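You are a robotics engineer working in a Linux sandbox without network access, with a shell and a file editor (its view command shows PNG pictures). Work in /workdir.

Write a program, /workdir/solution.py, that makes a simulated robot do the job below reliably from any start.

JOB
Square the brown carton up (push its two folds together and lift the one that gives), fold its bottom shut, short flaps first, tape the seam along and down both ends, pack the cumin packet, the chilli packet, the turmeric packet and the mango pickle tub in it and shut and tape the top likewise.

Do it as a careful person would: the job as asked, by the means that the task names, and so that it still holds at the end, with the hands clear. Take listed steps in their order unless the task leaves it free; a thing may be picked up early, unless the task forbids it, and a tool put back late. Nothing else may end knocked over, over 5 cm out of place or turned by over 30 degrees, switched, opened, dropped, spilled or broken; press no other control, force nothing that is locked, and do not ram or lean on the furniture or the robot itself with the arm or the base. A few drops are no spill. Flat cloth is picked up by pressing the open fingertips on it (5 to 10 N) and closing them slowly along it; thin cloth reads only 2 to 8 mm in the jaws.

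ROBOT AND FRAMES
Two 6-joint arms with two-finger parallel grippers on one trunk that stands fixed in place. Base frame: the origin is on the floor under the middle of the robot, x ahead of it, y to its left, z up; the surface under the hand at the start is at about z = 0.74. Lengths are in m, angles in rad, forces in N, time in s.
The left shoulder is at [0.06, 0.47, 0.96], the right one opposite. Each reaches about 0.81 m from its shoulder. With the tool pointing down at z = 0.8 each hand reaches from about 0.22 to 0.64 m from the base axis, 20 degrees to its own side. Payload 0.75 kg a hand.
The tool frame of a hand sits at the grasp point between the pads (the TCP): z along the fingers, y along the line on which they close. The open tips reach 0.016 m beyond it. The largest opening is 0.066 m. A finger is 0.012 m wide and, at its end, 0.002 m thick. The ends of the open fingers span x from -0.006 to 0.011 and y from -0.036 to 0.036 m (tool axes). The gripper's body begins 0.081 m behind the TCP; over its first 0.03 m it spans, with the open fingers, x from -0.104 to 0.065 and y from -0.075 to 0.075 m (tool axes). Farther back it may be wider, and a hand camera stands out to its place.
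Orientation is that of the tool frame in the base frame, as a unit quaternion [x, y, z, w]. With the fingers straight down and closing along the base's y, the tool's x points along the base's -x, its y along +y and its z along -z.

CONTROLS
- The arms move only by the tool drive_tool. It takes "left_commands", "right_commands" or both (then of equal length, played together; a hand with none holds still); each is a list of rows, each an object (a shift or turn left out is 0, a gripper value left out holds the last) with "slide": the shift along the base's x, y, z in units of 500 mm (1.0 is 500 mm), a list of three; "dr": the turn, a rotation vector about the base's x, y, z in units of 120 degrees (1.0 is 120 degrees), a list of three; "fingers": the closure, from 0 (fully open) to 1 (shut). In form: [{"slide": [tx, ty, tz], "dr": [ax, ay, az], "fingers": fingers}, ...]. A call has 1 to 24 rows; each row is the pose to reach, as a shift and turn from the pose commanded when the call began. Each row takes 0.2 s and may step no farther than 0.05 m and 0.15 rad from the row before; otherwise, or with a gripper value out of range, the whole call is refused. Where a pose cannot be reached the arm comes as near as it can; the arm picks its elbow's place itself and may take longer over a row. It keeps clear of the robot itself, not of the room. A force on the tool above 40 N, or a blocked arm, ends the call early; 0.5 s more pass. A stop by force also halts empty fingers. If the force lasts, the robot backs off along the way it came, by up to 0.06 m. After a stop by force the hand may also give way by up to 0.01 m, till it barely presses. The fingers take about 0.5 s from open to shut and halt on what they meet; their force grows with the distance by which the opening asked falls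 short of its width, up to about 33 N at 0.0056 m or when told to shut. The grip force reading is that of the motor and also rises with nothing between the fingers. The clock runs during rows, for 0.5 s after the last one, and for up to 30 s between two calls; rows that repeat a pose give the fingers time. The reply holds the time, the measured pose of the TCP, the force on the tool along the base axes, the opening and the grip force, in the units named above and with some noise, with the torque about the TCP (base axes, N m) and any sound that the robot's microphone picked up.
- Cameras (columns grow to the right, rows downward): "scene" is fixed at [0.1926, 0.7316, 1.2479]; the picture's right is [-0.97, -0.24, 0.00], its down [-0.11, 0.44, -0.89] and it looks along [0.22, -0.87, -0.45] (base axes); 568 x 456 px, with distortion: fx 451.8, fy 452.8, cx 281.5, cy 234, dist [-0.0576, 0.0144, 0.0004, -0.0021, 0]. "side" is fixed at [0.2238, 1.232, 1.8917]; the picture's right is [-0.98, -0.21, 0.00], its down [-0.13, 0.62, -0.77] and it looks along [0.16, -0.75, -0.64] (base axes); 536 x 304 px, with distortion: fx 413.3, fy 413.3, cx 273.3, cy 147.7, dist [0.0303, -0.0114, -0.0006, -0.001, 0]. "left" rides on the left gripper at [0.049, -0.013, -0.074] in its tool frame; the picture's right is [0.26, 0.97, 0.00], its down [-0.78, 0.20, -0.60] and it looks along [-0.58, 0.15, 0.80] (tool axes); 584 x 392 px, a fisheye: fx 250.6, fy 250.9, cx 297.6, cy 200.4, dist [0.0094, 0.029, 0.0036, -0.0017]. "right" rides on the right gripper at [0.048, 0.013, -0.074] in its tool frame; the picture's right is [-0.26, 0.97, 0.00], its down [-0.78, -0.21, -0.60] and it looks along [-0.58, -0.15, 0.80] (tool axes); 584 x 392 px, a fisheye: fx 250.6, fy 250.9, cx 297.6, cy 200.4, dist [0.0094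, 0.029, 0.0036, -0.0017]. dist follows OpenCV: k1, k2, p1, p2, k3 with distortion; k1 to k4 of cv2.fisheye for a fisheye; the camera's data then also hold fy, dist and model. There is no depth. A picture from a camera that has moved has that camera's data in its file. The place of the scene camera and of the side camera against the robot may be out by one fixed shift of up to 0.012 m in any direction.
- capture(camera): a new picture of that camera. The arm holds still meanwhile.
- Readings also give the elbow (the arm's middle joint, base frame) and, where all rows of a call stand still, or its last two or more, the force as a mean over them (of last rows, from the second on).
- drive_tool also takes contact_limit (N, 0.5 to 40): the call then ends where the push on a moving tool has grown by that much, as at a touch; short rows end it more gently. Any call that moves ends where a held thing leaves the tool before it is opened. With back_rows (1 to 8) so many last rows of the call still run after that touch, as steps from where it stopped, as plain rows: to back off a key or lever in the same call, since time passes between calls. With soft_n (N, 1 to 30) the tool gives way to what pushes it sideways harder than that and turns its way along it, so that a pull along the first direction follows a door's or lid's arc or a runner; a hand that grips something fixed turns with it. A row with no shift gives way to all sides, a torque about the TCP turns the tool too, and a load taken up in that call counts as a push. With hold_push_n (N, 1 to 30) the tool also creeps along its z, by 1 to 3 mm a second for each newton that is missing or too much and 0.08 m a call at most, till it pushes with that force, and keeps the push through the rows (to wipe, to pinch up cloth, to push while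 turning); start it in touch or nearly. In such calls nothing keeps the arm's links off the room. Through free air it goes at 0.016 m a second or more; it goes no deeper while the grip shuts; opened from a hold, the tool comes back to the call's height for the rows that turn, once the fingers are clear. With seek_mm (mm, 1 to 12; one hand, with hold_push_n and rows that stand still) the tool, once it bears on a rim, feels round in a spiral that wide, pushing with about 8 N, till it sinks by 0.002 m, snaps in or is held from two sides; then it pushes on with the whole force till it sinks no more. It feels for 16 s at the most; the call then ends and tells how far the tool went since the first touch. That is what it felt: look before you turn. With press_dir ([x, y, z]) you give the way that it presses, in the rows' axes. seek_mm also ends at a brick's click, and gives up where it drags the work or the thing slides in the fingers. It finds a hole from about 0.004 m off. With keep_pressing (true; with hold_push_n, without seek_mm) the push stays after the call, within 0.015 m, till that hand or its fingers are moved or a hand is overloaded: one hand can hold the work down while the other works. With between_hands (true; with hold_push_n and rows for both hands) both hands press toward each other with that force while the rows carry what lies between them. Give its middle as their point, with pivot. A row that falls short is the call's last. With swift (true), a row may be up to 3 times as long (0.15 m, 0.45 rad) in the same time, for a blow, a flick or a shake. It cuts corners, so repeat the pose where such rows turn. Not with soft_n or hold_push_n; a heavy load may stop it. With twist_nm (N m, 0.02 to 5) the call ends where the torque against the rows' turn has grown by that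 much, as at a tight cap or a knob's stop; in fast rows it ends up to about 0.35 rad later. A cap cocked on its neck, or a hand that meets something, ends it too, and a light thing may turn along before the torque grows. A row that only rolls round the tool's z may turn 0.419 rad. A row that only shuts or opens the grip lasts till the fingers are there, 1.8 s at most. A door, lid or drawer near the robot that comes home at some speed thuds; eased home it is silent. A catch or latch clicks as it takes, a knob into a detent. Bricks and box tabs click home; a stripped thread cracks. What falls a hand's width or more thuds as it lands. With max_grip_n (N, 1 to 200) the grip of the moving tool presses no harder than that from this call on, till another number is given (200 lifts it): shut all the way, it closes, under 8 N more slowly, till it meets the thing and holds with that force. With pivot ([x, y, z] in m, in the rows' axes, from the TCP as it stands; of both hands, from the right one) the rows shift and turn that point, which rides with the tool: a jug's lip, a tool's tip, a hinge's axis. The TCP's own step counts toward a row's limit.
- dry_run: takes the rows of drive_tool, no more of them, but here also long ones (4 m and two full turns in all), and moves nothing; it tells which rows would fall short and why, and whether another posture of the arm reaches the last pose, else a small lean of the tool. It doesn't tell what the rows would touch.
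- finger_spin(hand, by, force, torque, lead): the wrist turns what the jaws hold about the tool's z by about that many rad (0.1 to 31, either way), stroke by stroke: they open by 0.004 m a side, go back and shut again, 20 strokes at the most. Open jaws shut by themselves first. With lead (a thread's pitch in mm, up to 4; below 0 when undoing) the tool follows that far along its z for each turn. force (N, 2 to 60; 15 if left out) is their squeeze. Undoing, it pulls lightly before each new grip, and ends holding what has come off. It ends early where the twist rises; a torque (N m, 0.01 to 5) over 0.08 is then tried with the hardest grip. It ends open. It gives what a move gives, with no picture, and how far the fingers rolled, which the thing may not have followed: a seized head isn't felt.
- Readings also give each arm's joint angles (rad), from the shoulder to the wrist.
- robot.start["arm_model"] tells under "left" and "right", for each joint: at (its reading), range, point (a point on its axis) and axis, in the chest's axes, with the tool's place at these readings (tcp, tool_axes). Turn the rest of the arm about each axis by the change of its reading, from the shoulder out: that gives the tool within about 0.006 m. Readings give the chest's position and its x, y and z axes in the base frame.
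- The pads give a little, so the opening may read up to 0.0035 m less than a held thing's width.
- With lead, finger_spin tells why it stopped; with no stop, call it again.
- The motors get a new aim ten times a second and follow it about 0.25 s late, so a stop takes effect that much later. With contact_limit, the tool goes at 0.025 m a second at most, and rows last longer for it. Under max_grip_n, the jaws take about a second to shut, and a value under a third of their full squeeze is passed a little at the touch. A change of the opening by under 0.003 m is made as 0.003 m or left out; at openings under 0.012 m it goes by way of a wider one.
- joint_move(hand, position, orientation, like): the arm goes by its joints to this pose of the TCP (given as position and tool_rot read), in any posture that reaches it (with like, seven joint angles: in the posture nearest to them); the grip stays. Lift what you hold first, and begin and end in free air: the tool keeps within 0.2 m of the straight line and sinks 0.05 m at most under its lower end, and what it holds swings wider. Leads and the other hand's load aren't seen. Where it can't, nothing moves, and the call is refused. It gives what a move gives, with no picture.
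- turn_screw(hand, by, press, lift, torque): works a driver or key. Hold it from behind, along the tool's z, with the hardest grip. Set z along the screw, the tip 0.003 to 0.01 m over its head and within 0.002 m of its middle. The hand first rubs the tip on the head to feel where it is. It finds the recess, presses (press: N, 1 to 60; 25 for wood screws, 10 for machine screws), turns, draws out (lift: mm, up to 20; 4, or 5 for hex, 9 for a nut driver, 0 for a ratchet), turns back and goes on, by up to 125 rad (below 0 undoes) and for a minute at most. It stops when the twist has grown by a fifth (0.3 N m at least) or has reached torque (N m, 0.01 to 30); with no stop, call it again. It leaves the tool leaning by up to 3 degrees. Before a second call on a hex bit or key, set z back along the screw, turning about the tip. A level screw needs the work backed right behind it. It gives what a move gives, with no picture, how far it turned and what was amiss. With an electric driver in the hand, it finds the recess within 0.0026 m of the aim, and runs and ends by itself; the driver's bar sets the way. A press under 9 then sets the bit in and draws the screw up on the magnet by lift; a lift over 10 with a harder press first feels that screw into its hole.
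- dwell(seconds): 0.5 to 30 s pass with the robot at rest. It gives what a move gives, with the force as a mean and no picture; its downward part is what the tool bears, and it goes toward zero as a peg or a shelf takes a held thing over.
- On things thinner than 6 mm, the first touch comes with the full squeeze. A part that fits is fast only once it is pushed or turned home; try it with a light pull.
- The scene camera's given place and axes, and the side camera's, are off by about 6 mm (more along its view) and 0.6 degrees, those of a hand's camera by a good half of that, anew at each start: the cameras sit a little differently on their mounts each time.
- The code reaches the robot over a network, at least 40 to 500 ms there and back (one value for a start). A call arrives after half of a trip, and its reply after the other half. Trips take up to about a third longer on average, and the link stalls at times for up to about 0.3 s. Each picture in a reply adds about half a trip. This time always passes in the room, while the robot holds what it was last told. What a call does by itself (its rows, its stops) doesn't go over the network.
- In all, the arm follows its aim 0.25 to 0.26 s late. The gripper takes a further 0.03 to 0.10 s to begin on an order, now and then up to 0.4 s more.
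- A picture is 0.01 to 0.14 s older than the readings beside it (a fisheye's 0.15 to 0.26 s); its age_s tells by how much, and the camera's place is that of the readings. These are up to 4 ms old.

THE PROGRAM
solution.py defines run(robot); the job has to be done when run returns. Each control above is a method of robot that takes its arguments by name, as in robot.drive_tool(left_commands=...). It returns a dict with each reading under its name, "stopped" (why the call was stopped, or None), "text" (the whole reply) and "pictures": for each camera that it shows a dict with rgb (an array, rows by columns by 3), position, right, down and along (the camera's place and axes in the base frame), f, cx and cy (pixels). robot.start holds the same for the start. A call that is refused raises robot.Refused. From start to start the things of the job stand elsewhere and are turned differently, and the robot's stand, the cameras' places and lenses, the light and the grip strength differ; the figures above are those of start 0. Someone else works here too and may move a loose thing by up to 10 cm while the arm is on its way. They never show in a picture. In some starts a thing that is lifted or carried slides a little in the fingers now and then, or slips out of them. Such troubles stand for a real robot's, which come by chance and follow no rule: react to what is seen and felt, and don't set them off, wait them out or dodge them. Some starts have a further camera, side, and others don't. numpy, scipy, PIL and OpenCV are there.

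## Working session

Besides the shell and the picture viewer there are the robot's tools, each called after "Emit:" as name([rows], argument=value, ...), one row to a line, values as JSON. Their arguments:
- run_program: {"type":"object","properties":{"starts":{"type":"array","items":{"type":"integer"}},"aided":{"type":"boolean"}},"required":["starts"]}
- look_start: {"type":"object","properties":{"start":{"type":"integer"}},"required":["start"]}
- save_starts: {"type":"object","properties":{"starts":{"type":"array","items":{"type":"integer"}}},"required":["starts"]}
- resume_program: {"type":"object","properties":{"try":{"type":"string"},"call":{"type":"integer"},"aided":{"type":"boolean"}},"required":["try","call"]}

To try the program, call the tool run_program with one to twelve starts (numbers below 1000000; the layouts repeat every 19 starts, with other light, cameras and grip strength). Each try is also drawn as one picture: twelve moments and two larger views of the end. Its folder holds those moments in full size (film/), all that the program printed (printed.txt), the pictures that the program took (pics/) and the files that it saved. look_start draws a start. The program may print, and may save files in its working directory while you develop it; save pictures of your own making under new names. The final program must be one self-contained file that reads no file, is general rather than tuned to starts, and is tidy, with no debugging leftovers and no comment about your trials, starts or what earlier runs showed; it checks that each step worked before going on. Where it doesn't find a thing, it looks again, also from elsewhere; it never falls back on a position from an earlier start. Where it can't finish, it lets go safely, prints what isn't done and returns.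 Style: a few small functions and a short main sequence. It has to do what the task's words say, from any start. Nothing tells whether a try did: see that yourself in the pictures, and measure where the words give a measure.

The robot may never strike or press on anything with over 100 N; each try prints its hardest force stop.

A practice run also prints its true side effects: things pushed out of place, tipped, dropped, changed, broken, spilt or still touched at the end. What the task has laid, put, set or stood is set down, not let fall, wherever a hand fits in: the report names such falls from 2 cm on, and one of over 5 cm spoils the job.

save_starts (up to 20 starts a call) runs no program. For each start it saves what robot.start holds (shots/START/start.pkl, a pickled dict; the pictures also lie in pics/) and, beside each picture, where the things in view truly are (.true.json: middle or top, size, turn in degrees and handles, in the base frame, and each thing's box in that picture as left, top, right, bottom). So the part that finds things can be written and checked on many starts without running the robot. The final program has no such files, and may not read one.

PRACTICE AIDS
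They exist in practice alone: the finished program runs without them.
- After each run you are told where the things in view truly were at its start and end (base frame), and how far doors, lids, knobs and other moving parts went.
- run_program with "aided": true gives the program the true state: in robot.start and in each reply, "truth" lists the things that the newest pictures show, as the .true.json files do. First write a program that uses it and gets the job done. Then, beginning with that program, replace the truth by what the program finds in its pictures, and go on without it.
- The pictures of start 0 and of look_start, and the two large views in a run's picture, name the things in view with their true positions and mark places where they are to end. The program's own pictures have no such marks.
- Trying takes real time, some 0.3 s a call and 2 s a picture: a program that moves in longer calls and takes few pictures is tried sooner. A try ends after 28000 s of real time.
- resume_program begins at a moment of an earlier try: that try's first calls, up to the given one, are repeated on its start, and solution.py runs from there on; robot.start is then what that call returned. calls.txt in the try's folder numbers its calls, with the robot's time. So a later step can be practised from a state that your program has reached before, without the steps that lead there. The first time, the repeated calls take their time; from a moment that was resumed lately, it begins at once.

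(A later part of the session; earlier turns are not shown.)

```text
truly, parts that move: brown carton back wall turns from 90 (shut) to 0 (open) degrees: 178 at the start, 45 to 178 on the way, 92.6 at the end; brown carton back bottom flap turns from 90 (shut) to 0 (open) degrees: 0 at the start, -1 to 90.3 on the way, 89.9 at the end; brown carton back top flap turns from 90 (shut) to 0 (open) degrees: 0 at the start, -0.7 to 2.1 on the way, -0.6 at the end; brown carton left wall turns from 90 (shut) to 0 (open) degrees: 2 at the start, 2 to 135 on the way, 87.4 at the end; brown carton front bottom flap turns from 90 (shut) to 0 (open) degrees: 0 at the start, -1.6 to 90.3 on the way, 89.9 at the end; brown carton left bottom flap turns from 90 (shut) to 0 (open) degrees: 0 at the start, 0 to 132.8 on the way, 89.7 at the end; brown carton front top flap turns from 90 (shut) to 0 (open) degrees: 0 at the start, -1.9 to 66.6 on the way, 34.1 at the end; brown carton left top flap turns from 90 (shut) to 0 (open) degrees: 0 at the start, 0 to 129.9 on the way, 88.4 at the end
pack the mango pickle tub: the mango pickle tub is not where it was
fold the first long flap: stopped in row 7 (left hand): the force on the tool passed its limit at 40 N (the readings are from after the stop); the commanded pose is now the measured one
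fold the first long flap: stopped in row 7 (left hand): the force on the tool passed its limit at 40 N (the readings are from after the stop); the commanded pose is now the measured one
fold the first long flap: stopped in row 7 (left hand): the force on the tool passed its limit at 40 N (the readings are from after the stop); the commanded pose is now the measured one
Stopped('something was in the way of the left hand')

start 233: the program ran to its end; ended at 904 s after 473 calls; force stops 0; side effects: none; picture: runs/065_start233/film.png
truly, at the start (base frame, m): brown carton middle [0.346, 0.079, 0.742], turned -76.0 degrees; cumin packet middle [0.599, 0.144, 0.758], turned -59.0 degrees; brown carton inside top [0.302, 0.068, 0.818], turned -76.0 degrees; chilli packet middle [0.58, 0.055, 0.758], turned -83.0 degrees; turmeric packet middle [0.586, -0.029, 0.758], turned -115.0 degrees; mango pickle tub middle [0.603, -0.152, 0.774], turned -28.0 degrees; brown carton back bottom flap middle [0.295, -0.088, 0.751], turned to 0.0 degrees (shut 90.0, open 0.0); brown carton right bottom flap middle [0.306, -0.117, 0.744], turned to -0.0 degrees (shut 90.0, open 0.0); brown carton back wall middle [0.382, -0.067, 0.751], turned to 178.0 degrees (shut 90.0, open 0.0); brown carton right wall middle [0.389, -0.096, 0.744], turned to 2.0 degrees (shut 90.0, open 0.0); brown carton back top flap middle [0.468, -0.046, 0.751], turned to 0.0 degrees (shut 90.0, open 0.0); brown carton right top flap middle [0.471, -0.076, 0.744], turned to -0.0 degrees (shut 90.0, open 0.0); blue tape gun middle [0.415, -0.273, 0.769], turned 1.0 degrees; brown carton front bottom flap middle [0.259, 0.057, 0.742], turned to 0.0 degrees (shut 90.0, open 0.0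); brown carton left bottom flap middle [0.256, 0.087, 0.748], turned to 0.0 degrees (shut 90.0, open 0.0); brown carton left wall middle [0.338, 0.108, 0.748], turned to 2.0 degrees (shut 90.0, open 0.0)
truly, at the end (base frame, m): brown carton middle [0.358, -0.062, 0.792], turned 157.0 degrees; cumin packet middle [0.442, -0.045, 0.765], turned 146.0 degrees; brown carton inside top [0.389, 0.009, 0.748], turned 157.0 degrees; chilli packet middle [0.314, 0.01, 0.765], turned 163.0 degrees; turmeric packet middle [0.376, -0.019, 0.761], turned 154.0 degrees; mango pickle tub middle [0.403, 0.05, 0.777], turned 7.0 degrees; blue tape gun middle [0.42, -0.268, 0.769], turned -5.0 degrees; brown carton right top flap middle [0.325, 0.037, 0.839], turned to 90.0 degrees (shut 90.0, open 0.0); brown carton back top flap middle [0.402, 0.045, 0.843], turned to 90.3 degrees (shut 90.0, open 0.0); brown carton front top flap middle [0.373, -0.027, 0.843], turned to 90.3 degrees (shut 90.0, open 0.0); brown carton right wall middle [0.29, 0.052, 0.792], turned to 89.2 degrees (shut 90.0, open 0.0); brown carton back wall middle [0.417, 0.08, 0.792], turned to 90.8 degrees (shut 90.0, open 0.0); brown carton left top flap middle [0.451, -0.018, 0.839], turned to 90.0 degrees (shut 90.0, open 0.0); brown carton right bottom flap middle [0.325, 0.037, 0.745], turned to 89.7 degrees (shut 90.0, open 0.0); brown carton back bottom flap middle [0.402, 0.045, 0.742], turned to 90.0 degrees (shut 90.0, open 0.0); brown carton left wall middle [0.486, -0.033, 0.792], turned to 89.2 degrees (shut 90.0, open 0.0)
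truly, parts that move: brown carton back bottom flap turns from 90 (shut) to 0 (open) degrees: 0 at the start, -1.1 to 90.3 on the way, 90 at the end; brown carton right bottom flap turns from 90 (shut) to 0 (open) degrees: -0 at the start, -0 to 133 on the way, 89.7 at the end; brown carton back wall turns from 90 (shut) to 0 (open) degrees: 178 at the start, 45 to 178 on the way, 90.8 at the end; brown carton right wall turns from 90 (shut) to 0 (open) degrees: 2 at the start, 2 to 135 on the way, 89.2 at the end; brown carton back top flap turns from 90 (shut) to 0 (open) degrees: 0 at the start, -1 to 90.3 on the way, 90.3 at the end; brown carton right top flap turns from 90 (shut) to 0 (open) degrees: -0 at the start, -0 to 130.3 on the way, 90 at the end; brown carton front bottom flap turns from 90 (shut) to 0 (open) degrees: 0 at the start, 0 to 90.3 on the way, 90 at the end; brown carton left bottom flap turns from 90 (shut) to 0 (open) degrees: 0 at the start, 0 to 132.3 on the way, 89.7 at the end
pack the cumin packet: the cumin packet is not where it was

start 234: the program ran to its end; ended at 689 s after 356 calls; force stops 0; side effects: none; picture: runs/065_start234/film.png
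truly, at the start (base frame, m): brown carton middle [0.382, 0.168, 0.742], turned -86.0 degrees; cumin packet middle [0.656, 0.211, 0.758], turned -87.0 degrees; brown carton inside top [0.337, 0.165, 0.818], turned -86.0 degrees; chilli packet middle [0.622, 0.136, 0.758], turned -97.0 degrees; turmeric packet middle [0.589, 0.006, 0.758], turned -173.0 degrees; mango pickle tub middle [0.582, 0.294, 0.774], turned 81.0 degrees; brown carton back wall middle [0.392, 0.019, 0.751], turned to 178.0 degrees (shut 90.0, open 0.0); brown carton back bottom flap middle [0.303, 0.013, 0.751], turned to 0.0 degrees (shut 90.0, open 0.0); brown carton back top flap middle [0.48, 0.024, 0.751], turned to 0.0 degrees (shut 90.0, open 0.0); brown carton front bottom flap middle [0.293, 0.162, 0.742], turned to 0.0 degrees (shut 90.0, open 0.0); blue tape gun middle [0.464, -0.166, 0.769], turned 3.0 degrees; brown carton left wall middle [0.38, 0.198, 0.748], turned to 2.0 degrees (shut 90.0, open 0.0); brown carton left bottom flap middle [0.295, 0.192, 0.748], turned to 0.0 degrees (shut 90.0, open 0.0); brown carton front top flap middle [0.47, 0.174, 0.742], turned to 0.0 degrees (shut 90.0, open 0.0); brown carton left top flap middle [0.464, 0.204, 0.748], turned to 0.0 degrees (shut 90.0, open 0.0)
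truly, at the end (base frame, m): brown carton middle [0.381, 0.0, 0.793], turned -90.0 degrees; cumin packet middle [0.333, 0.068, 0.765], turned -100.0 degrees; brown carton inside top [0.304, 0.0, 0.748], turned -90.0 degrees; chilli packet middle [0.332, -0.07, 0.765], turned -80.0 degrees; turmeric packet middle [0.336, 0.002, 0.762], turned -89.0 degrees; mango pickle tub middle [0.255, 0.003, 0.777], turned -77.0 degrees; brown carton front top flap middle [0.382, 0.0, 0.881], turned to -1.3 degrees (shut 90.0, open 0.0); brown carton left top flap middle [0.305, 0.107, 0.877], turned to -1.4 degrees (shut 90.0, open 0.0); brown carton back top flap middle [0.227, -0.002, 0.881], turned to -0.9 degrees (shut 90.0, open 0.0); brown carton right top flap middle [0.303, -0.108, 0.877], turned to 0.0 degrees (shut 90.0, open 0.0); brown carton left wall middle [0.305, 0.106, 0.792], turned to 88.9 degrees (shut 90.0, open 0.0); brown carton back wall middle [0.227, -0.002, 0.792], turned to 91.1 degrees (shut 90.0, open 0.0); brown carton right wall middle [0.303, -0.108, 0.792], turned to 88.9 degrees (shut 90.0, open 0.0); brown carton left bottom flap middle [0.305, 0.067, 0.746], turned to 89.8 degrees (shut 90.0, open 0.0); brown carton front bottom flap middle [0.343, 0.0, 0.742], turned to 90.1 degrees (shut 90.0, open 0.0); brown carton back bottom flap middle [0.266, -0.002, 0.742], turned to 89.9 degrees (shut 90.0, open 0.0)
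truly, parts that move: brown carton back wall turns from 90 (shut) to 0 (open) degrees: 178 at the start, 45 to 178 on the way, 91.1 at the end; brown carton back bottom flap turns from 90 (shut) to 0 (open) degrees: 0 at the start, -0.7 to 90.3 on the way, 89.9 at the end; brown carton back top flap turns from 90 (shut) to 0 (open) degrees: 0 at the start, -1.6 to 2 on the way, -0.9 at the end; brown carton front bottom flap turns from 90 (shut) to 0 (open) degrees: 0 at the start, -1.5 to 90.3 on the way, 90.1 at the end; brown carton left wall turns from 90 (shut) to 0 (open) degrees: 2 at the start, 2 to 135 on the way, 88.9 at the end; brown carton left bottom flap turns from 90 (shut) to 0 (open) degrees: 0 at the start, 0 to 132.9 on the way, 89.8 at the end; brown carton front top flap turns from 90 (shut) to 0 (open) degrees: 0 at the start, -1.8 to 1.7 on the way, -1.3 at the end; brown carton left top flap turns from 90 (shut) to 0 (open) degrees: 0 at the start, -1.4 to 0 on the way, -1.4 at the end
Failed('the mango pickle tub was not found')

start 235: the program ran to its end; ended at 891 s after 481 calls; force stops 0; side effects: none; picture: runs/065_start235/film.png
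truly, at the start (base frame, m): brown carton middle [0.385, 0.17, 0.742], turned -90.0 degrees; cumin packet middle [0.66, 0.272, 0.758], turned 174.0 degrees; brown carton inside top [0.34, 0.17, 0.818], turned -90.0 degrees; chilli packet middle [0.571, 0.189, 0.758], turned -115.0 degrees; turmeric packet middle [0.636, 0.065, 0.758], turned 107.0 degrees; mango pickle tub middle [0.633, -0.111, 0.774], turned 52.0 degrees; mister bottle middle [0.34, -0.688, 0.81], turned -90.0 degrees; mister pump middle [0.359, -0.835, 0.817], turned -90.0 degrees; mister board middle [0.325, -0.75, 0.786], turned -90.0 degrees; orange tray middle [0.535, -0.75, 0.757], turned -90.0 degrees; duster middle [0.483, -0.434, 0.76], its own corners [[0.441, -0.471, 0.744], [0.397, -0.414, 0.756], [0.572, -0.411, 0.744], [0.546, -0.47, 0.745]], 24% lying open; brown carton left bottom flap middle [0.3, 0.2, 0.748], turned to 0.0 degrees (shut 90.0, open 0.0); brown carton left wall middle [0.385, 0.2, 0.748], turned to 2.0 degrees (shut 90.0, open 0.0); salt pot middle [0.355, -0.925, 0.767], turned 90.0 degrees; brown carton front bottom flap middle [0.296, 0.17, 0.742], turned to 0.0 degrees (shut 90.0, open 0.0); coriander pot middle [0.435, -0.925, 0.767], turned 90.0 degrees
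truly, at the end (base frame, m): brown carton middle [0.36, -0.013, 0.792], turned 156.0 degrees; cumin packet middle [0.446, 0.001, 0.765], turned 146.0 degrees; brown carton inside top [0.392, 0.057, 0.748], turned 156.0 degrees; chilli packet middle [0.322, 0.056, 0.765], turned 165.0 degrees; turmeric packet middle [0.38, 0.027, 0.761], turned -24.0 degrees; mango pickle tub middle [0.412, 0.099, 0.777], turned 77.0 degrees; brown carton right top flap middle [0.328, 0.086, 0.839], turned to 90.0 degrees (shut 90.0, open 0.0); brown carton back top flap middle [0.404, 0.093, 0.843], turned to 90.3 degrees (shut 90.0, open 0.0); brown carton right wall middle [0.293, 0.101, 0.792], turned to 88.6 degrees (shut 90.0, open 0.0); brown carton back wall middle [0.42, 0.128, 0.792], turned to 91.4 degrees (shut 90.0, open 0.0); blue tape gun middle [0.422, -0.165, 0.769], turned 0.0 degrees; brown carton front top flap middle [0.376, 0.021, 0.843], turned to 90.3 degrees (shut 90.0, open 0.0); duster middle [0.483, -0.434, 0.76], its own corners [[0.441, -0.471, 0.744], [0.397, -0.414, 0.756], [0.572, -0.411, 0.744], [0.546, -0.47, 0.745]], 24% lying open; brown carton left top flap middle [0.452, 0.029, 0.839], turned to 90.0 degrees (shut 90.0, open 0.0); brown carton back bottom flap middle [0.404, 0.093, 0.742], turned to 90.0 degrees (shut 90.0, open 0.0); brown carton front bottom flap middle [0.376, 0.021, 0.742], turned to 90.0 degrees (shut 90.0, open 0.0)
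truly, parts that move: brown carton left bottom flap turns from 90 (shut) to 0 (open) degrees: 0 at the start, 0 to 130.1 on the way, 89.7 at the end; brown carton left wall turns from 90 (shut) to 0 (open) degrees: 2 at the start, 2 to 135 on the way, 88.6 at the end; brown carton front bottom flap turns from 90 (shut) to 0 (open) degrees: 0 at the start, -0.6 to 90.3 on the way, 90 at the end; brown carton back bottom flap turns from 90 (shut) to 0 (open) degrees: 0 at the start, -0.2 to 90.3 on the way, 90 at the end; brown carton back wall turns from 90 (shut) to 0 (open) degrees: 178 at the start, 45 to 178 on the way, 91.4 at the end; brown carton left top flap turns from 90 (shut) to 0 (open) degrees: 0 at the start, 0 to 131.3 on the way, 90 at the end; brown carton back top flap turns from 90 (shut) to 0 (open) degrees: 0 at the start, -0.5 to 90.3 on the way, 90.3 at the end; brown carton front top flap turns from 90 (shut) to 0 (open) degrees: 0 at the start, -1.4 to 90.3 on the way, 90.3 at the end

start 237: the program ran to its end; ended at 999 s after 488 calls; force stops 0; side effects: none; picture: runs/065_start237/film.png
truly, at the start (base frame, m): brown carton middle [0.358, 0.088, 0.742], turned -85.0 degrees; cumin packet middle [0.652, 0.127, 0.758], turned -105.0 degrees; brown carton inside top [0.313, 0.084, 0.818], turned -85.0 degrees; chilli packet middle [0.534, 0.051, 0.758], turned -10.0 degrees; turmeric packet middle [0.632, -0.064, 0.758], turned -106.0 degrees; mango pickle tub middle [0.654, -0.153, 0.774], turned -9.0 degrees; brown carton back bottom flap middle [0.283, -0.069, 0.751], turned to 0.0 degrees (shut 90.0, open 0.0); brown carton back wall middle [0.372, -0.061, 0.751], turned to 178.0 degrees (shut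 90.0, open 0.0); brown carton left wall middle [0.355, 0.118, 0.748], turned to 2.0 degrees (shut 90.0, open 0.0); blue tape gun middle [0.413, -0.257, 0.769], turned -1.0 degrees; brown carton left top flap middle [0.44, 0.126, 0.748], turned to 0.0 degrees (shut 90.0, open 0.0); brown carton back top flap middle [0.46, -0.053, 0.751], turned to 0.0 degrees (shut 90.0, open 0.0); brown carton left bottom flap middle [0.27, 0.111, 0.748], turned to 0.0 degrees (shut 90.0, open 0.0); brown carton front top flap middle [0.446, 0.097, 0.742], turned to 0.0 degrees (shut 90.0, open 0.0); brown carton front bottom flap middle [0.269, 0.08, 0.742], turned to 0.0 degrees (shut 90.0, open 0.0)
truly, at the end (base frame, m): brown carton middle [0.368, -0.066, 0.792], turned 157.0 degrees; cumin packet middle [0.441, -0.039, 0.765], turned 156.0 degrees; brown carton inside top [0.397, 0.005, 0.748], turned 157.0 degrees; chilli packet middle [0.316, 0.008, 0.765], turned -14.0 degrees; turmeric packet middle [0.379, -0.022, 0.761], turned 157.0 degrees; mango pickle tub middle [0.407, 0.046, 0.777], turned 20.0 degrees; blue tape gun middle [0.417, -0.264, 0.769], turned -4.0 degrees; brown carton right top flap middle [0.331, 0.034, 0.839], turned to 90.0 degrees (shut 90.0, open 0.0); brown carton back top flap middle [0.406, 0.044, 0.843], turned to 90.3 degrees (shut 90.0, open 0.0); brown carton front top flap middle [0.382, -0.03, 0.843], turned to 90.3 degrees (shut 90.0, open 0.0); brown carton back wall middle [0.421, 0.079, 0.792], turned to 92.6 degrees (shut 90.0, open 0.0); brown carton right wall middle [0.296, 0.048, 0.792], turned to 87.4 degrees (shut 90.0, open 0.0); brown carton left top flap middle [0.457, -0.021, 0.839], turned to 90.0 degrees (shut 90.0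, open 0.0); brown carton back bottom flap middle [0.406, 0.044, 0.742], turned to 90.0 degrees (shut 90.0, open 0.0); duster middle [0.483, -0.534, 0.76], its own corners [[0.441, -0.571, 0.744], [0.397, -0.514, 0.756], [0.572, -0.511, 0.744], [0.546, -0.57, 0.745]], 24% lying open; brown carton front bottom flap middle [0.382, -0.03, 0.742], turned to 90.0 degrees (shut 90.0, open 0.0)
truly, parts that move: brown carton back bottom flap turns from 90 (shut) to 0 (open) degrees: 0 at the start, -1 to 90.3 on the way, 90 at the end; brown carton back wall turns from 90 (shut) to 0 (open) degrees: 178 at the start, 45 to 178 on the way, 92.6 at the end; brown carton left wall turns from 90 (shut) to 0 (open) degrees: 2 at the start, 2 to 135 on the way, 87.4 at the end; brown carton left top flap turns from 90 (shut) to 0 (open) degrees: 0 at the start, 0 to 129.4 on the way, 90 at the end; brown carton back top flap turns from 90 (shut) to 0 (open) degrees: 0 at the start, -4.9 to 90.3 on the way, 90.3 at the end; brown carton left bottom flap turns from 90 (shut) to 0 (open) degrees: 0 at the start, 0 to 128.7 on the way, 89.7 at the end; brown carton front top flap turns from 90 (shut) to 0 (open) degrees: 0 at the start, -2.4 to 90.3 on the way, 90.3 at the end; brown carton front bottom flap turns from 90 (shut) to 0 (open) degrees: 0 at the start, -1 to 90.3 on the way, 90 at the end
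pack the cumin packet: the cumin packet is not where it was

start 239: the program ran to its end; ended at 966 s after 446 calls; force stops 0; side effects: none; picture: runs/065_start239/film.png
truly, at the start (base frame, m): brown carton middle [0.385, 0.07, 0.742], turned -90.0 degrees; cumin packet middle [0.626, 0.131, 0.758], turned -165.0 degrees; brown carton inside top [0.34, 0.07, 0.818], turned -90.0 degrees; chilli packet middle [0.585, 0.037, 0.758], turned -89.0 degrees; turmeric packet middle [0.564, -0.051, 0.758], turned 167.0 degrees; mango pickle tub middle [0.626, -0.159, 0.774], turned 100.0 degrees; brown carton left wall middle [0.385, 0.1, 0.748], turned to 2.0 degrees (shut 90.0, open 0.0); brown carton back bottom flap middle [0.296, -0.08, 0.751], turned to 0.0 degrees (shut 90.0, open 0.0); brown carton left bottom flap middle [0.3, 0.1, 0.748], turned to 0.0 degrees (shut 90.0, open 0.0); brown carton back wall middle [0.385, -0.08, 0.751], turned to 178.0 degrees (shut 90.0, open 0.0); brown carton left top flap middle [0.47, 0.1, 0.748], turned to 0.0 degrees (shut 90.0, open 0.0); brown carton front bottom flap middle [0.296, 0.07, 0.742], turned to 0.0 degrees (shut 90.0, open 0.0); brown carton front top flap middle [0.474, 0.07, 0.742], turned to 0.0 degrees (shut 90.0, open 0.0); brown carton back top flap middle [0.474, -0.08, 0.751], turned to 0.0 degrees (shut 90.0, open 0.0); blue tape gun middle [0.419, -0.267, 0.769], turned 0.0 degrees
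truly, at the end (base frame, m): brown carton middle [0.363, -0.064, 0.792], turned 158.0 degrees; cumin packet middle [0.425, -0.035, 0.765], turned 160.0 degrees; brown carton inside top [0.391, 0.007, 0.748], turned 158.0 degrees; chilli packet middle [0.304, 0.007, 0.765], turned 159.0 degrees; turmeric packet middle [0.36, -0.014, 0.77], turned -20.0 degrees; mango pickle tub middle [0.406, 0.051, 0.777], turned 137.0 degrees; blue tape gun middle [0.418, -0.27, 0.769], turned 3.0 degrees; brown carton right top flap middle [0.327, 0.033, 0.839], turned to 90.0 degrees (shut 90.0, open 0.0); brown carton back top flap middle [0.403, 0.044, 0.843], turned to 90.3 degrees (shut 90.0, open 0.0); brown carton front top flap middle [0.377, -0.029, 0.843], turned to 90.3 degrees (shut 90.0, open 0.0); brown carton back wall middle [0.417, 0.079, 0.792], turned to 91.1 degrees (shut 90.0, open 0.0); brown carton right wall middle [0.291, 0.047, 0.792], turned to 88.9 degrees (shut 90.0, open 0.0); brown carton left top flap middle [0.454, -0.018, 0.839], turned to 90.0 degrees (shut 90.0, open 0.0); brown carton back bottom flap middle [0.403, 0.044, 0.742], turned to 90.0 degrees (shut 90.0, open 0.0); duster middle [0.483, -0.534, 0.76], its own corners [[0.441, -0.571, 0.744], [0.397, -0.514, 0.756], [0.572, -0.511, 0.744], [0.546, -0.57, 0.745]], 24% lying open; brown carton front bottom flap middle [0.377, -0.029, 0.742], turned to 90.0 degrees (shut 90.0, open 0.0)
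truly, parts that move: brown carton left wall turns from 90 (shut) to 0 (open) degrees: 2 at the start, 2 to 135 on the way, 88.9 at the end; brown carton back bottom flap turns from 90 (shut) to 0 (open) degrees: 0 at the start, -1.2 to 90.3 on the way, 90 at the end; brown carton left bottom flap turns from 90 (shut) to 0 (open) degrees: 0 at the start, 0 to 132 on the way, 89.7 at the end; brown carton back wall turns from 90 (shut) to 0 (open) degrees: 178 at the start, 45 to 178 on the way, 91.1 at the end; brown carton left top flap turns from 90 (shut) to 0 (open) degrees: 0 at the start, 0 to 131.4 on the way, 90 at the end; brown carton front bottom flap turns from 90 (shut) to 0 (open) degrees: 0 at the start, -0.9 to 90.3 on the way, 90 at the end; brown carton front top flap turns from 90 (shut) to 0 (open) degrees: 0 at the start, -1.7 to 90.3 on the way, 90.3 at the end; brown carton back top flap turns from 90 (shut) to 0 (open) degrees: 0 at the start, -0.4 to 90.3 on the way, 90.3 at the end

start 240: the program ran to its end; ended at 1197 s after 603 calls; force stops 0; side effects: none; picture: runs/065_start240/film.png
truly, at the start (base frame, m): brown carton middle [0.405, 0.071, 0.742], turned -85.0 degrees; cumin packet middle [0.631, 0.127, 0.758], turned 127.0 degrees; brown carton inside top [0.36, 0.067, 0.818], turned -85.0 degrees; chilli packet middle [0.585, 0.037, 0.758], turned -89.0 degrees; turmeric packet middle [0.624, -0.052, 0.758], turned -122.0 degrees; mango pickle tub middle [0.59, -0.147, 0.774], turned -133.0 degrees; brown carton back bottom flap middle [0.328, -0.086, 0.751], turned to 0.0 degrees (shut 90.0, open 0.0); brown carton right bottom flap middle [0.335, -0.116, 0.744], turned to -0.0 degrees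 (shut 90.0, open 0.0); brown carton back wall middle [0.417, -0.079, 0.751], turned to 178.0 degrees (shut 90.0, open 0.0); brown carton left wall middle [0.402, 0.101, 0.748], turned to 2.0 degrees (shut 90.0, open 0.0); brown carton right wall middle [0.42, -0.109, 0.744], turned to 2.0 degrees (shut 90.0, open 0.0); brown carton left bottom flap middle [0.318, 0.094, 0.748], turned to 0.0 degrees (shut 90.0, open 0.0); brown carton left top flap middle [0.487, 0.108, 0.748], turned to 0.0 degrees (shut 90.0, open 0.0); brown carton front bottom flap middle [0.316, 0.063, 0.742], turned to 0.0 degrees (shut 90.0, open 0.0); blue tape gun middle [0.423, -0.269, 0.769], turned -2.0 degrees; brown carton back top flap middle [0.506, -0.071, 0.751], turned to 0.0 degrees (shut 90.0, open 0.0)
truly, at the end (base frame, m): brown carton middle [0.364, -0.058, 0.792], turned 160.0 degrees; cumin packet middle [0.416, -0.028, 0.765], turned -24.0 degrees; brown carton inside top [0.391, 0.014, 0.748], turned 160.0 degrees; chilli packet middle [0.305, 0.014, 0.765], turned 161.0 degrees; turmeric packet middle [0.366, -0.003, 0.77], turned 161.0 degrees; mango pickle tub middle [0.406, 0.061, 0.777], turned -94.0 degrees; brown carton front top flap middle [0.377, -0.022, 0.843], turned to 90.3 degrees (shut 90.0, open 0.0); brown carton right top flap middle [0.326, 0.039, 0.839], turned to 90.0 degrees (shut 90.0, open 0.0); brown carton back top flap middle [0.402, 0.051, 0.843], turned to 90.3 degrees (shut 90.0, open 0.0); brown carton left top flap middle [0.454, -0.01, 0.839], turned to 90.0 degrees (shut 90.0, open 0.0); brown carton right wall middle [0.29, 0.052, 0.792], turned to 89.2 degrees (shut 90.0, open 0.0); brown carton back wall middle [0.416, 0.087,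 0.792], turned to 90.8 degrees (shut 90.0, open 0.0); brown carton right bottom flap middle [0.326, 0.039, 0.745], turned to 89.7 degrees (shut 90.0, open 0.0); brown carton left wall middle [0.49, -0.022, 0.792], turned to 89.2 degrees (shut 90.0, open 0.0); brown carton front bottom flap middle [0.377, -0.022, 0.742], turned to 90.0 degrees (shut 90.0, open 0.0); brown carton back bottom flap middle [0.402, 0.051, 0.742], turned to 90.0 degrees (shut 90.0, open 0.0)
truly, parts that move: brown carton back bottom flap turns from 90 (shut) to 0 (open) degrees: 0 at the start, -1.1 to 90.3 on the way, 90 at the end; brown carton right bottom flap turns from 90 (shut) to 0 (open) degrees: -0 at the start, -0 to 132.1 on the way, 89.7 at the end; brown carton back wall turns from 90 (shut) to 0 (open) degrees: 178 at the start, 45 to 178 on the way, 90.8 at the end; brown carton left wall turns from 90 (shut) to 0 (open) degrees: 2 at the start, 2 to 135 on the way, 89.2 at the end; brown carton right wall turns from 90 (shut) to 0 (open) degrees: 2 at the start, 2 to 135 on the way, 89.2 at the end; brown carton left bottom flap turns from 90 (shut) to 0 (open) degrees: 0 at the start, 0 to 131.8 on the way, 89.7 at the end; brown carton left top flap turns from 90 (shut) to 0 (open) degrees: 0 at the start, 0 to 130.8 on the way, 90 at the end; brown carton front bottom flap turns from 90 (shut) to 0 (open) degrees: 0 at the start, -0.7 to 90.3 on the way, 90 at the end
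Failed('could not tape the seam')

start 242: the program ran to its end; ended at 1060 s after 531 calls; force stops 0; side effects: none; picture: runs/065_start242/film.png
truly, at the start (base frame, m): brown carton middle [0.403, 0.074, 0.742], turned -113.0 degrees; cumin packet middle [0.624, 0.15, 0.758], turned 123.0 degrees; brown carton inside top [0.362, 0.091, 0.818], turned -113.0 degrees; chilli packet middle [0.619, 0.048, 0.758], turned -79.0 degrees; turmeric packet middle [0.607, -0.046, 0.758], turned -80.0 degrees; mango pickle tub middle [0.623, -0.123, 0.774], turned -177.0 degrees; brown carton back wall middle [0.344, -0.064, 0.751], turned to 178.0 degrees (shut 90.0, open 0.0); brown carton right wall middle [0.332, -0.092, 0.744], turned to 2.0 degrees (shut 90.0, open 0.0); brown carton back top flap middle [0.426, -0.099, 0.751], turned to 0.0 degrees (shut 90.0, open 0.0); brown carton back bottom flap middle [0.263, -0.03, 0.751], turned to 0.0 degrees (shut 90.0, open 0.0); brown carton right top flap middle [0.411, -0.125, 0.744], turned to -0.0 degrees (shut 90.0, open 0.0); brown carton right bottom flap middle [0.254, -0.059, 0.744], turned to -0.0 degrees (shut 90.0, open 0.0); brown carton left bottom flap middle [0.336, 0.135, 0.748], turned to 0.0 degrees (shut 90.0, open 0.0); brown carton front bottom flap middle [0.321, 0.108, 0.742], turned to 0.0 degrees (shut 90.0, open 0.0); brown carton left wall middle [0.415, 0.101, 0.748], turned to 2.0 degrees (shut 90.0, open 0.0); brown carton front top flap middle [0.485, 0.039, 0.742], turned to 0.0 degrees (shut 90.0, open 0.0)
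truly, at the end (base frame, m): brown carton middle [0.367, -0.055, 0.792], turned 157.0 degrees; cumin packet middle [0.46, -0.011, 0.765], turned -7.0 degrees; brown carton inside top [0.397, 0.016, 0.748], turned 157.0 degrees; chilli packet middle [0.323, 0.015, 0.765], turned 162.0 degrees; turmeric packet middle [0.385, -0.011, 0.763], turned 149.0 degrees; mango pickle tub middle [0.41, 0.056, 0.777], turned -150.0 degrees; brown carton right top flap middle [0.331, 0.045, 0.839], turned to 90.0 degrees (shut 90.0, open 0.0); brown carton back top flap middle [0.406, 0.054, 0.843], turned to 90.3 degrees (shut 90.0, open 0.0); brown carton right wall middle [0.296, 0.059, 0.792], turned to 87.5 degrees (shut 90.0, open 0.0); blue tape gun middle [0.488, -0.271, 0.769], turned 4.0 degrees; brown carton back wall middle [0.421, 0.089, 0.792], turned to 92.5 degrees (shut 90.0, open 0.0); brown carton front top flap middle [0.382, -0.02, 0.843], turned to 90.3 degrees (shut 90.0, open 0.0); brown carton left top flap middle [0.457, -0.011, 0.839], turned to 90.0 degrees (shut 90.0, open 0.0); brown carton right bottom flap middle [0.331, 0.045, 0.745], turned to 89.7 degrees (shut 90.0, open 0.0); brown carton back bottom flap middle [0.406, 0.054, 0.742], turned to 90.0 degrees (shut 90.0, open 0.0); duster middle [0.483, -0.534, 0.76], its own corners [[0.441, -0.571, 0.744], [0.397, -0.514, 0.756], [0.572, -0.511, 0.744], [0.546, -0.57, 0.745]], 24% lying open
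truly, parts that move: brown carton back wall turns from 90 (shut) to 0 (open) degrees: 178 at the start, 45 to 178 on the way, 92.5 at the end; brown carton right wall turns from 90 (shut) to 0 (open) degrees: 2 at the start, 2 to 135 on the way, 87.5 at the end; brown carton back top flap turns from 90 (shut) to 0 (open) degrees: 0 at the start, -2.5 to 90.3 on the way, 90.3 at the end; brown carton back bottom flap turns from 90 (shut) to 0 (open) degrees: 0 at the start, 0 to 90.3 on the way, 90 at the end; brown carton right top flap turns from 90 (shut) to 0 (open) degrees: -0 at the start, -0 to 131.8 on the way, 90 at the end; brown carton right bottom flap turns from 90 (shut) to 0 (open) degrees: -0 at the start, -0 to 132.7 on the way, 89.7 at the end; brown carton left bottom flap turns from 90 (shut) to 0 (open) degrees: 0 at the start, 0 to 131.2 on the way, 89.7 at the end; brown carton front bottom flap turns from 90 (shut) to 0 (open) degrees: 0 at the start, -1.7 to 90.3 on the way, 90 at the end

start 243: the program ran to its end; ended at 982 s after 518 calls; force stops 0; side effects: none; picture: runs/065_start243/film.png
truly, at the start (base frame, m): brown carton middle [0.385, 0.07, 0.742], turned -90.0 degrees; cumin packet middle [0.559, 0.14, 0.758], turned 179.0 degrees; brown carton inside top [0.34, 0.07, 0.818], turned -90.0 degrees; chilli packet middle [0.585, 0.037, 0.758], turned -89.0 degrees; turmeric packet middle [0.606, -0.046, 0.758], turned 90.0 degrees; mango pickle tub middle [0.642, -0.193, 0.774], turned 93.0 degrees; brown carton back wall middle [0.385, -0.08, 0.751], turned to 178.0 degrees (shut 90.0, open 0.0); brown carton back bottom flap middle [0.296, -0.08, 0.751], turned to 0.0 degrees (shut 90.0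, open 0.0); brown carton back top flap middle [0.474, -0.08, 0.751], turned to 0.0 degrees (shut 90.0, open 0.0); blue tape gun middle [0.419, -0.267, 0.769], turned 0.0 degrees; brown carton front bottom flap middle [0.296, 0.07, 0.742], turned to 0.0 degrees (shut 90.0, open 0.0); brown carton left bottom flap middle [0.3, 0.1, 0.748], turned to 0.0 degrees (shut 90.0, open 0.0); brown carton left wall middle [0.385, 0.1, 0.748], turned to 2.0 degrees (shut 90.0, open 0.0); brown carton front top flap middle [0.474, 0.07, 0.742], turned to 0.0 degrees (shut 90.0, open 0.0); brown carton left top flap middle [0.47, 0.1, 0.748], turned to 0.0 degrees (shut 90.0, open 0.0)
truly, at the end (base frame, m): brown carton middle [0.362, -0.06, 0.792], turned 156.0 degrees; cumin packet middle [0.453, -0.045, 0.765], turned 153.0 degrees; brown carton inside top [0.394, 0.01, 0.748], turned 156.0 degrees; chilli packet middle [0.324, 0.011, 0.765], turned 163.0 degrees; turmeric packet middle [0.382, -0.018, 0.761], turned -24.0 degrees; mango pickle tub middle [0.412, 0.054, 0.777], turned 137.0 degrees; blue tape gun middle [0.416, -0.276, 0.769], turned -2.0 degrees; brown carton right top flap middle [0.33, 0.041, 0.839], turned to 90.0 degrees (shut 90.0, open 0.0); brown carton back top flap middle [0.405, 0.048, 0.843], turned to 90.3 degrees (shut 90.0, open 0.0); brown carton front top flap middle [0.378, -0.025, 0.843], turned to 90.3 degrees (shut 90.0, open 0.0); brown carton right wall middle [0.294, 0.055, 0.792], turned to 88.1 degrees (shut 90.0, open 0.0); brown carton back wall middle [0.421, 0.082, 0.792], turned to 91.9 degrees (shut 90.0, open 0.0); brown carton left top flap middle [0.454, -0.018, 0.839], turned to 90.0 degrees (shut 90.0, open 0.0); duster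 middle [0.483, -0.534, 0.76], its own corners [[0.441, -0.571, 0.744], [0.398, -0.513, 0.756], [0.572, -0.51, 0.744], [0.546, -0.57, 0.745]], 24% lying open; brown carton back bottom flap middle [0.405, 0.048, 0.742], turned to 90.0 degrees (shut 90.0, open 0.0); brown carton left wall middle [0.489, -0.032, 0.792], turned to 88.1 degrees (shut 90.0, open 0.0)
truly, parts that move: brown carton back wall turns from 90 (shut) to 0 (open) degrees: 178 at the start, 45 to 178 on the way, 91.9 at the end; brown carton back bottom flap turns from 90 (shut) to 0 (open) degrees: 0 at the start, -0.3 to 90.3 on the way, 90 at the end; brown carton back top flap turns from 90 (shut) to 0 (open) degrees: 0 at the start, -1.6 to 90.3 on the way, 90.3 at the end; brown carton front bottom flap turns from 90 (shut) to 0 (open) degrees: 0 at the start, 0 to 90.3 on the way, 90 at the end; brown carton left bottom flap turns from 90 (shut) to 0 (open) degrees: 0 at the start, 0 to 130.9 on the way, 89.7 at the end; brown carton left wall turns from 90 (shut) to 0 (open) degrees: 2 at the start, 2 to 135 on the way, 88.1 at the end; brown carton front top flap turns from 90 (shut) to 0 (open) degrees: 0 at the start, -2.6 to 90.3 on the way, 90.3 at the end; brown carton left top flap turns from 90 (shut) to 0 (open) degrees: 0 at the start, -0.2 to 131.1 on the way, 90 at the end

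start 244: the program ran to its end; ended at 84 s after 60 calls; force stops 1, the hardest at 40 N; side effects: none; picture: runs/065_start244/film.png
truly, at the start (base frame, m): brown carton middle [0.39, 0.09, 0.742], turned -90.0 degrees; cumin packet middle [0.644, 0.117, 0.758], turned 78.0 degrees; brown carton inside top [0.345, 0.09, 0.818], turned -90.0 degrees; chilli packet middle [0.585, 0.037, 0.758], turned -89.0 degrees; turmeric packet middle [0.606, -0.037, 0.758], turned 98.0 degrees; mango pickle tub middle [0.651, -0.18, 0.774], turned 16.0 degrees; mister bottle middle [0.34, -0.788, 0.81], turned -90.0 degrees; mister pump middle [0.359, -0.935, 0.817], turned -90.0 degrees; brown carton left bottom flap middle [0.304, 0.12, 0.748], turned to 0.0 degrees (shut 90.0, open 0.0); brown carton left wall middle [0.389, 0.12, 0.748], turned to 2.0 degrees (shut 90.0, open 0.0); brown carton front bottom flap middle [0.301, 0.09, 0.742], turned to 0.0 degrees (shut 90.0, open 0.0); mister board middle [0.325, -0.85, 0.786], turned -90.0 degrees; brown carton left top flap middle [0.474, 0.121, 0.748], turned to 0.0 degrees (shut 90.0, open 0.0); duster middle [0.483, -0.534, 0.76], its own corners [[0.441, -0.571, 0.744], [0.397, -0.514, 0.756], [0.572, -0.511, 0.744], [0.546, -0.57, 0.745]], 24% lying open; brown carton front top flap middle [0.478, 0.091, 0.742], turned to 0.0 degrees (shut 90.0, open 0.0); brown carton back bottom flap middle [0.302, -0.06, 0.751], turned to 0.0 degrees (shut 90.0, open 0.0)
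truly, at the end (base frame, m): brown carton middle [0.327, 0.111, 0.742], turned -90.0 degrees; cumin packet middle [0.644, 0.117, 0.758], turned 78.0 degrees; brown carton inside top [0.283, 0.111, 0.818], turned -90.0 degrees; chilli packet middle [0.585, 0.037, 0.758], turned -89.0 degrees; turmeric packet middle [0.606, -0.037, 0.758], turned 98.0 degrees; mango pickle tub middle [0.651, -0.18, 0.774], turned 16.0 degrees; brown carton right wall middle [0.326, -0.069, 0.744], turned to 2.0 degrees (shut 90.0, open 0.0); brown carton left wall middle [0.327, 0.141, 0.748], turned to 2.0 degrees (shut 90.0, open 0.0); brown carton back wall middle [0.326, -0.039, 0.751], turned to 178.0 degrees (shut 90.0, open 0.0); brown carton right bottom flap middle [0.241, -0.068, 0.744], turned to 0.0 degrees (shut 90.0, open 0.0); brown carton right top flap middle [0.411, -0.07, 0.744], turned to 0.0 degrees (shut 90.0, open 0.0); brown carton left top flap middle [0.412, 0.141, 0.748], turned to 0.0 degrees (shut 90.0, open 0.0); brown carton left bottom flap middle [0.242, 0.142, 0.748], turned to 0.0 degrees (shut 90.0, open 0.0); brown carton back bottom flap middle [0.237, -0.038, 0.751], turned to 0.0 degrees (shut 90.0, open 0.0); brown carton back top flap middle [0.415, -0.039, 0.751], turned to 0.0 degrees (shut 90.0, open 0.0); blue tape gun middle [0.43, -0.256, 0.769], turned -7.0 degrees
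truly, parts that move: brown carton left bottom flap turns from 90 (shut) to 0 (open) degrees: 0 at the start, 0 to 0 on the way, 0 at the end; brown carton left wall turns from 90 (shut) to 0 (open) degrees: 2 at the start, 2 to 2 on the way, 2 at the end; brown carton front bottom flap turns from 90 (shut) to 0 (open) degrees: 0 at the start, 0 to 0.1 on the way, 0.1 at the end; brown carton left top flap turns from 90 (shut) to 0 (open) degrees: 0 at the start, 0 to 0 on the way, 0 at the end; brown carton front top flap turns from 90 (shut) to 0 (open) degrees: 0 at the start, 0 to 0.1 on the way, 0.1 at the end; brown carton back bottom flap turns from 90 (shut) to 0 (open) degrees: 0 at the start, 0 to 0 on the way, 0 at the end; brown carton back wall turns from 90 (shut) to 0 (open) degrees: 178 at the start, 178 to 178 on the way, 178 at the end; brown carton right wall turns from 90 (shut) to 0 (open) degrees: 2 at the start, 2 to 2 on the way, 2 at the end
square the carton up: nothing was felt under the fingers
Stopped('stopped in row 1 (right hand): the force on the tool passed its limit at 40 N (the readings are from after the stop); the commanded pose is now the measured one')
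```

```bash
cd /workdir; for s in 231 244; do echo == $s; cat runs/065_start$s/note.txt | cut -c1-200; tail -n 32 runs/065_start$s/say.txt | cut -c1-230; done
```

```text
== 231
#0 ===== 0 square the carton up 0s
#3 carton ok [0.83, 0.98] [399,65,-27] vs expected [49,-35,-27] err [4,0,-1]  2 
#31 calibrated [0.396, 0.064, -25.969, 1.981] 0.97 [2,2,-8,0,0,0,-1,0,0,4,0,-1] [2,4,-1,0,0,0,-1,0,0,2,0,-2]
#34 tape ok [0.55, 0.98] [422,-261,7] vs expected [-28,-261,7] err [1,-1,3]   
#42 carton ok [0.92, 0.98] [338,102,-3] vs expected [3,8,-3] err [1,0,0]  2 
#57 withdraw  stopped in row 1 (right hand): the force on the tool passed its limit at 40 N (the readings are from after the stop); the commanded pose is now the measured one
#57 EXC Stopped('stopped in row 1 (right hand): the force on the tool passed its limit at 40 N (the readings are from after the stop); the commanded pose is now the measured one') ['steps', 'square', 
#13 14s survey L[462,108,902] e[1,2,-2] 0d F[-19,10,0] o66 R[462,-111,902] e[0,0,2] 0d F[-20,-11,1] o66 C[395,65,742] -116 0   
#16 17s survey L[482,166,943] e[0,-1,-3] 0d F[15,-7,0] o66 R[482,-170,943] e[1,-1,-3] 1d F[19,9,-1] o66 C[395,65,742] -116 0   
#21 30s survey L[451,206,920] e[-1,-1,2] 1d F[11,-3,-4] o66 R[451,-209,920] e[-2,2,1] 1d F[11,3,-4] o66 C[395,65,742] -116 0   
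#26 42s survey L[266,112,985] e[0,0,1] 0d F[2,-8,0] o66 R[266,-115,985] e[1,-1,2] 0d F[3,10,0] o66 C[395,65,742] -116 0   
#29 46s survey L[289,96,1000] e[1,1,-2] 0d F[-5,9,-4] o66 R[289,-99,1000] e[0,-1,-2] 1d F[-4,-9,-3] o66 C[395,65,742] -116 0   
calibrated [0.396, 0.064, -25.969, 1.981] 0.97 [2,2,-8,0,0,0,-1,0,0,4,0,-1] [2,4,-1,0,0,0,-1,0,0,2,0,-2]
#32 54s survey L[360,129,1048] e[-3,0,2] 0d F[-6,8,-4] o66 R[360,-129,1048] e[0,0,0] 1d F[-8,-8,-5] o66 C[395,65,742] -116 0   
tape ok [0.55, 0.98] [422,-261,7] vs expected [-28,-261,7] err [1,-1,3]   
#35 57s slide_flat L[419,112,847] e[2,-1,-1] 0d F[-10,7,1] o46 R[351,-29,847] e[-2,0,1] 0d F[-6,-9,1] o46 C[395,65,742] -116 0   
#36 58s slide_flat L[419,112,781] e[1,2,-1] 0d F[-1,0,4] o46 R[351,-29,781] e[-2,1,2] 0d F[0,-1,4] o46 C[395,65,742] -116 0   
#37 60s slide_flat L[419,112,767] e[-1,3,-1] 1d F[1,0,14] o45 R[351,-29,767] e[-3,0,5] 1d F[-11,-17,28] o46 C[395,65,742] -116 0   
#38 62s slide_flat L[335,147,767] e[-1,4,-1] 1d F[10,0,6] o46 R[335,-10,767] e[-3,8,5] 1d F[-1,-13,19] o45 C[340,102,742] -93 0   
#39 64s slide_flat L[335,147,817] e[-3,-6,1] 1d F[-1,-1,-5] o46 R[335,-10,817] e[4,-1,-4] 0d F[2,2,-6] o46 C[337,102,742] -93 0   
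#40 66s survey L[245,222,1020] e[-1,-3,4] 1d F[4,-1,-2] o66 R[245,-35,1020] e[5,-1,-1] 0d F[2,-1,-6] o66 C[337,102,742] -93 0   
carton ok [0.92, 0.98] [338,102,-3] vs expected [3,8,-3] err [1,0,0]  2 
#43 71s wedge_under L[347,228,803] e[-4,3,-3] 1d F[-5,1,5] o0 R[324,-176,809] e[-2,-1,-1] 1d F[2,2,4] o0 C[337,102,742] -93 0   
#44 72s wedge_under L[347,228,764] e[5,0,0] 0d F[-5,2,5] o0 R[324,-176,770] e[-2,-1,-3] 1d F[-5,-3,6] o0 C[337,102,742] -93 0   
#45 73s feel_down L[347,228,761] e[5,0,0] 1d F[-1,1,3] o0 R[324,-176,767] e[2,1,1] 1d F[-5,-2,6] o0 C[337,102,742] -93 0   
#46 74s feel_down L[347,228,758] e[4,0,1] 0d F[0,2,5] o0 R[324,-176,764] e[2,2,1] 1d F[-5,-3,5] o0 C[337,102,742] -93 0   
#47 75s feel_down L[347,228,755] e[3,0,1] 0d F[-1,2,6] o0 R[324,-176,761] e[2,2,1] 1d F[-6,-4,6] o0 C[337,102,742] -93 0   
#48 76s feel_down L[347,228,752] e[2,0,1] 0d F[-3,2,6] o0 R[324,-176,758] e[2,2,2] 1d F[-4,-4,7] o0 C[337,102,742] -93 0   
#49 76s feel_down L[347,228,749] e[2,1,1] 1d F[-5,3,5] o0 R[324,-176,755] e[2,2,5] 1d F[-8,-8,15] o0 C[337,102,742] -93 0   
#50 77s feel_down L[347,228,746] e[2,1,1] 0d F[-4,2,5] o0 C[337,102,742] -93 0   
#51 78s feel_down L[347,228,743] e[1,1,0] 0d F[-5,3,6] o0 C[337,102,742] -93 0   
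#52 79s feel_down L[347,228,740] e[1,1,0] 0d F[-4,2,6] o0 C[337,102,742] -93 0   
#53 80s feel_down L[347,228,737] e[1,1,-1] 1d F[-5,4,6] o0 C[337,102,742] -93 0   
#54 80s feel_down L[347,228,734] e[0,1,-1] 0d F[-4,2,6] o0 C[337,102,742] -93 0   
#55 81s feel_down L[347,228,731] e[1,1,-1] 1d F[-5,3,7] o0 C[337,102,742] -93 0   
#56 82s feel_down L[347,228,728] e[1,1,0] 1d F[-5,2,6] o0 C[337,102,742] -93 0   
#57 83s withdraw L[348,229,728] e[1,21,-15] 3d F[1,12,-7] o62 R[327,-174,759] e[-8,2,1] 2d F[0,1,2] o25 C[337,102,742] -93 0   stopped in row 1 (right hand): the force on the tool passed its limit at 40 N (the readings are from af
withdraw  stopped in row 1 (right hand): the force on the tool passed its limit at 40 N (the readings are from after the stop); the commanded pose is now the measured one
EXC Stopped('stopped in row 1 (right hand): the force on the tool passed its limit at 40 N (the readings are from after the stop); the commanded pose is now the measured one') ['steps', 'square', 'ensure', 'withdraw', 'move', '_lo
== 244
#0 ===== 0 square the carton up 0s
#3 carton ok [0.86, 0.99] [392,94,2] vs expected [42,-6,2] err [2,4,2]  2 
#31 calibrated [0.392, 0.089, 0.43, 2.464] 0.97 [-2,1,-3,0,0,0,0,0,0,-1,0,-1] [1,5,-1,0,0,0,0,-1,1,-1,-1,3]
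#34 tape NOT FOUND [0.47, 0.42] [450,0,0] vs expected [0,0,0] err [20,256,7]   
#37 tape ok [0.66, 0.85] [430,-252,-12] vs expected [-20,-252,-12] err [0,4,-5]   
#45 carton ok [0.92, 0.99] [331,113,0] vs expected [-4,9,0] err [4,2,0]  3 
#60 withdraw  stopped in row 1 (right hand): the force on the tool passed its limit at 40 N (the readings are from after the stop); the commanded pose is now the measured one
#60 EXC Stopped('stopped in row 1 (right hand): the force on the tool passed its limit at 40 N (the readings are from after the stop); the commanded pose is now the measured one') ['steps', 'square', 
#21 31s survey L[480,226,920] e[-1,1,-4] 1d F[12,-3,-4] o66 R[480,-189,920] e[0,1,1] 1d F[13,4,-3] o66 C[390,90,742] -90 0   
#26 44s survey L[295,132,985] e[2,2,4] 1d F[5,-8,0] o66 R[295,-94,985] e[2,-1,3] 1d F[5,9,0] o66 C[390,90,742] -90 0   
#29 47s survey L[318,116,1000] e[-3,-1,-1] 1d F[-6,9,-3] o66 R[318,-78,1000] e[-2,1,-3] 1d F[-6,-10,-4] o66 C[390,90,742] -90 0   
calibrated [0.392, 0.089, 0.43, 2.464] 0.97 [-2,1,-3,0,0,0,0,0,0,-1,0,-1] [1,5,-1,0,0,0,0,-1,1,-1,-1,3]
#32 55s survey L[360,129,1048] e[0,1,-2] 0d F[-6,6,-4] o66 R[360,-129,1048] e[1,0,2] 0d F[-1,0,-6] o66 C[390,90,742] -90 0   
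tape NOT FOUND [0.47, 0.42] [450,0,0] vs expected [0,0,0] err [20,256,7]   
#35 58s survey L[439,122,1065] e[0,0,1] 0d F[-13,10,-6] o66 R[439,-122,1065] e[0,1,-1] 0d F[-5,-4,-2] o66 C[390,90,742] -90 0   
tape ok [0.66, 0.85] [430,-252,-12] vs expected [-20,-252,-12] err [0,4,-5]   
#38 61s slide_flat L[391,142,847] e[1,1,1] 0d F[2,-1,4] o46 R[393,-14,847] e[2,-2,3] 0d F[3,2,3] o46 C[390,90,742] -90 0   
#39 62s slide_flat L[391,142,781] e[-1,-1,-1] 0d F[2,0,4] o46 R[393,-14,781] e[0,-1,0] 0d F[0,0,3] o46 C[390,90,742] -90 0   
#40 63s slide_flat L[391,142,767] e[-3,1,2] 0d F[-4,5,20] o45 R[393,-14,767] e[-1,-3,5] 1d F[-17,-21,28] o45 C[390,91,742] -90 0   
#41 65s slide_flat L[335,157,767] e[3,3,2] 0d F[10,1,11] o46 R[335,0,767] e[5,1,5] 1d F[11,-1,13] o46 C[340,108,742] -89 0   
#42 66s slide_flat L[335,157,817] e[-1,-5,2] 1d F[-2,0,-6] o46 R[335,0,817] e[-5,3,-5] 1d F[-1,-1,-6] o46 C[327,111,742] -90 0   
#43 68s survey L[245,232,1021] e[1,-1,2] 1d F[1,2,-5] o66 R[245,-25,1021] e[0,1,-2] 1d F[0,-2,-6] o66 C[327,111,742] -90 0   
carton ok [0.92, 0.99] [331,113,0] vs expected [-4,9,0] err [4,2,0]  3 
#46 73s wedge_under L[334,239,803] e[-2,-1,-3] 1d F[0,-1,4] o0 R[330,-165,809] e[-1,1,-1] 0d F[2,3,4] o0 C[327,111,742] -90 0   
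#47 74s wedge_under L[334,239,764] e[2,0,2] 1d F[-6,1,6] o0 R[330,-165,770] e[0,0,1] 1d F[-1,1,4] o0 C[327,111,742] -90 0   
#48 75s feel_down L[334,239,761] e[2,1,0] 0d F[-6,2,4] o0 R[330,-165,767] e[-2,-1,-2] 1d F[-8,-5,4] o0 C[327,111,742] -90 0   
#49 76s feel_down L[334,239,758] e[1,1,0] 0d F[-4,2,6] o0 R[330,-165,764] e[0,-1,-1] 0d F[-6,-4,4] o0 C[327,111,742] -90 0   
#50 77s feel_down L[334,239,755] e[2,1,0] 1d F[-6,2,7] o0 R[330,-165,761] e[2,0,-1] 0d F[-4,-2,6] o0 C[327,111,742] -90 0   
#51 77s feel_down L[334,239,752] e[2,1,0] 1d F[-4,2,6] o0 R[330,-165,758] e[2,0,2] 0d F[-6,-7,14] o0 C[327,111,742] -90 0   
#52 78s feel_down L[334,239,749] e[2,1,0] 1d F[-2,1,5] o0 C[327,111,742] -90 0   
#53 79s feel_down L[334,239,746] e[1,2,0] 1d F[-4,2,6] o0 C[327,111,742] -90 0   
#54 80s feel_down L[334,239,743] e[0,2,0] 1d F[-4,2,6] o0 C[327,111,742] -90 0   
#55 80s feel_down L[334,239,740] e[1,2,0] 1d F[-5,2,7] o0 C[327,111,742] -90 0   
#56 81s feel_down L[334,239,737] e[2,1,0] 1d F[-5,2,6] o0 C[327,111,742] -90 0   
#57 82s feel_down L[334,239,734] e[2,1,-1] 1d F[-5,0,6] o0 C[327,111,742] -90 0   
#58 83s feel_down L[334,239,731] e[2,1,-1] 1d F[-4,3,6] o0 C[327,111,742] -90 0   
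#59 84s feel_down L[334,239,728] e[1,2,-1] 1d F[-5,2,7] o0 C[327,111,742] -90 0   
#60 84s withdraw L[336,241,727] e[0,14,-10] 2d F[1,8,-5] o64 R[333,-166,760] e[-10,3,1] 2d F[2,1,0] o35 C[327,111,742] -90 0   stopped in row 1 (right hand): the force on the tool passed its limit at 40 N (the readings are from af
withdraw  stopped in row 1 (right hand): the force on the tool passed its limit at 40 N (the readings are from after the stop); the commanded pose is now the measured one
EXC Stopped('stopped in row 1 (right hand): the force on the tool passed its limit at 40 N (the readings are from after the stop); the commanded pose is now the measured one') ['steps', 'square', 'ensure', 'withdraw', 'move', '_lo
```

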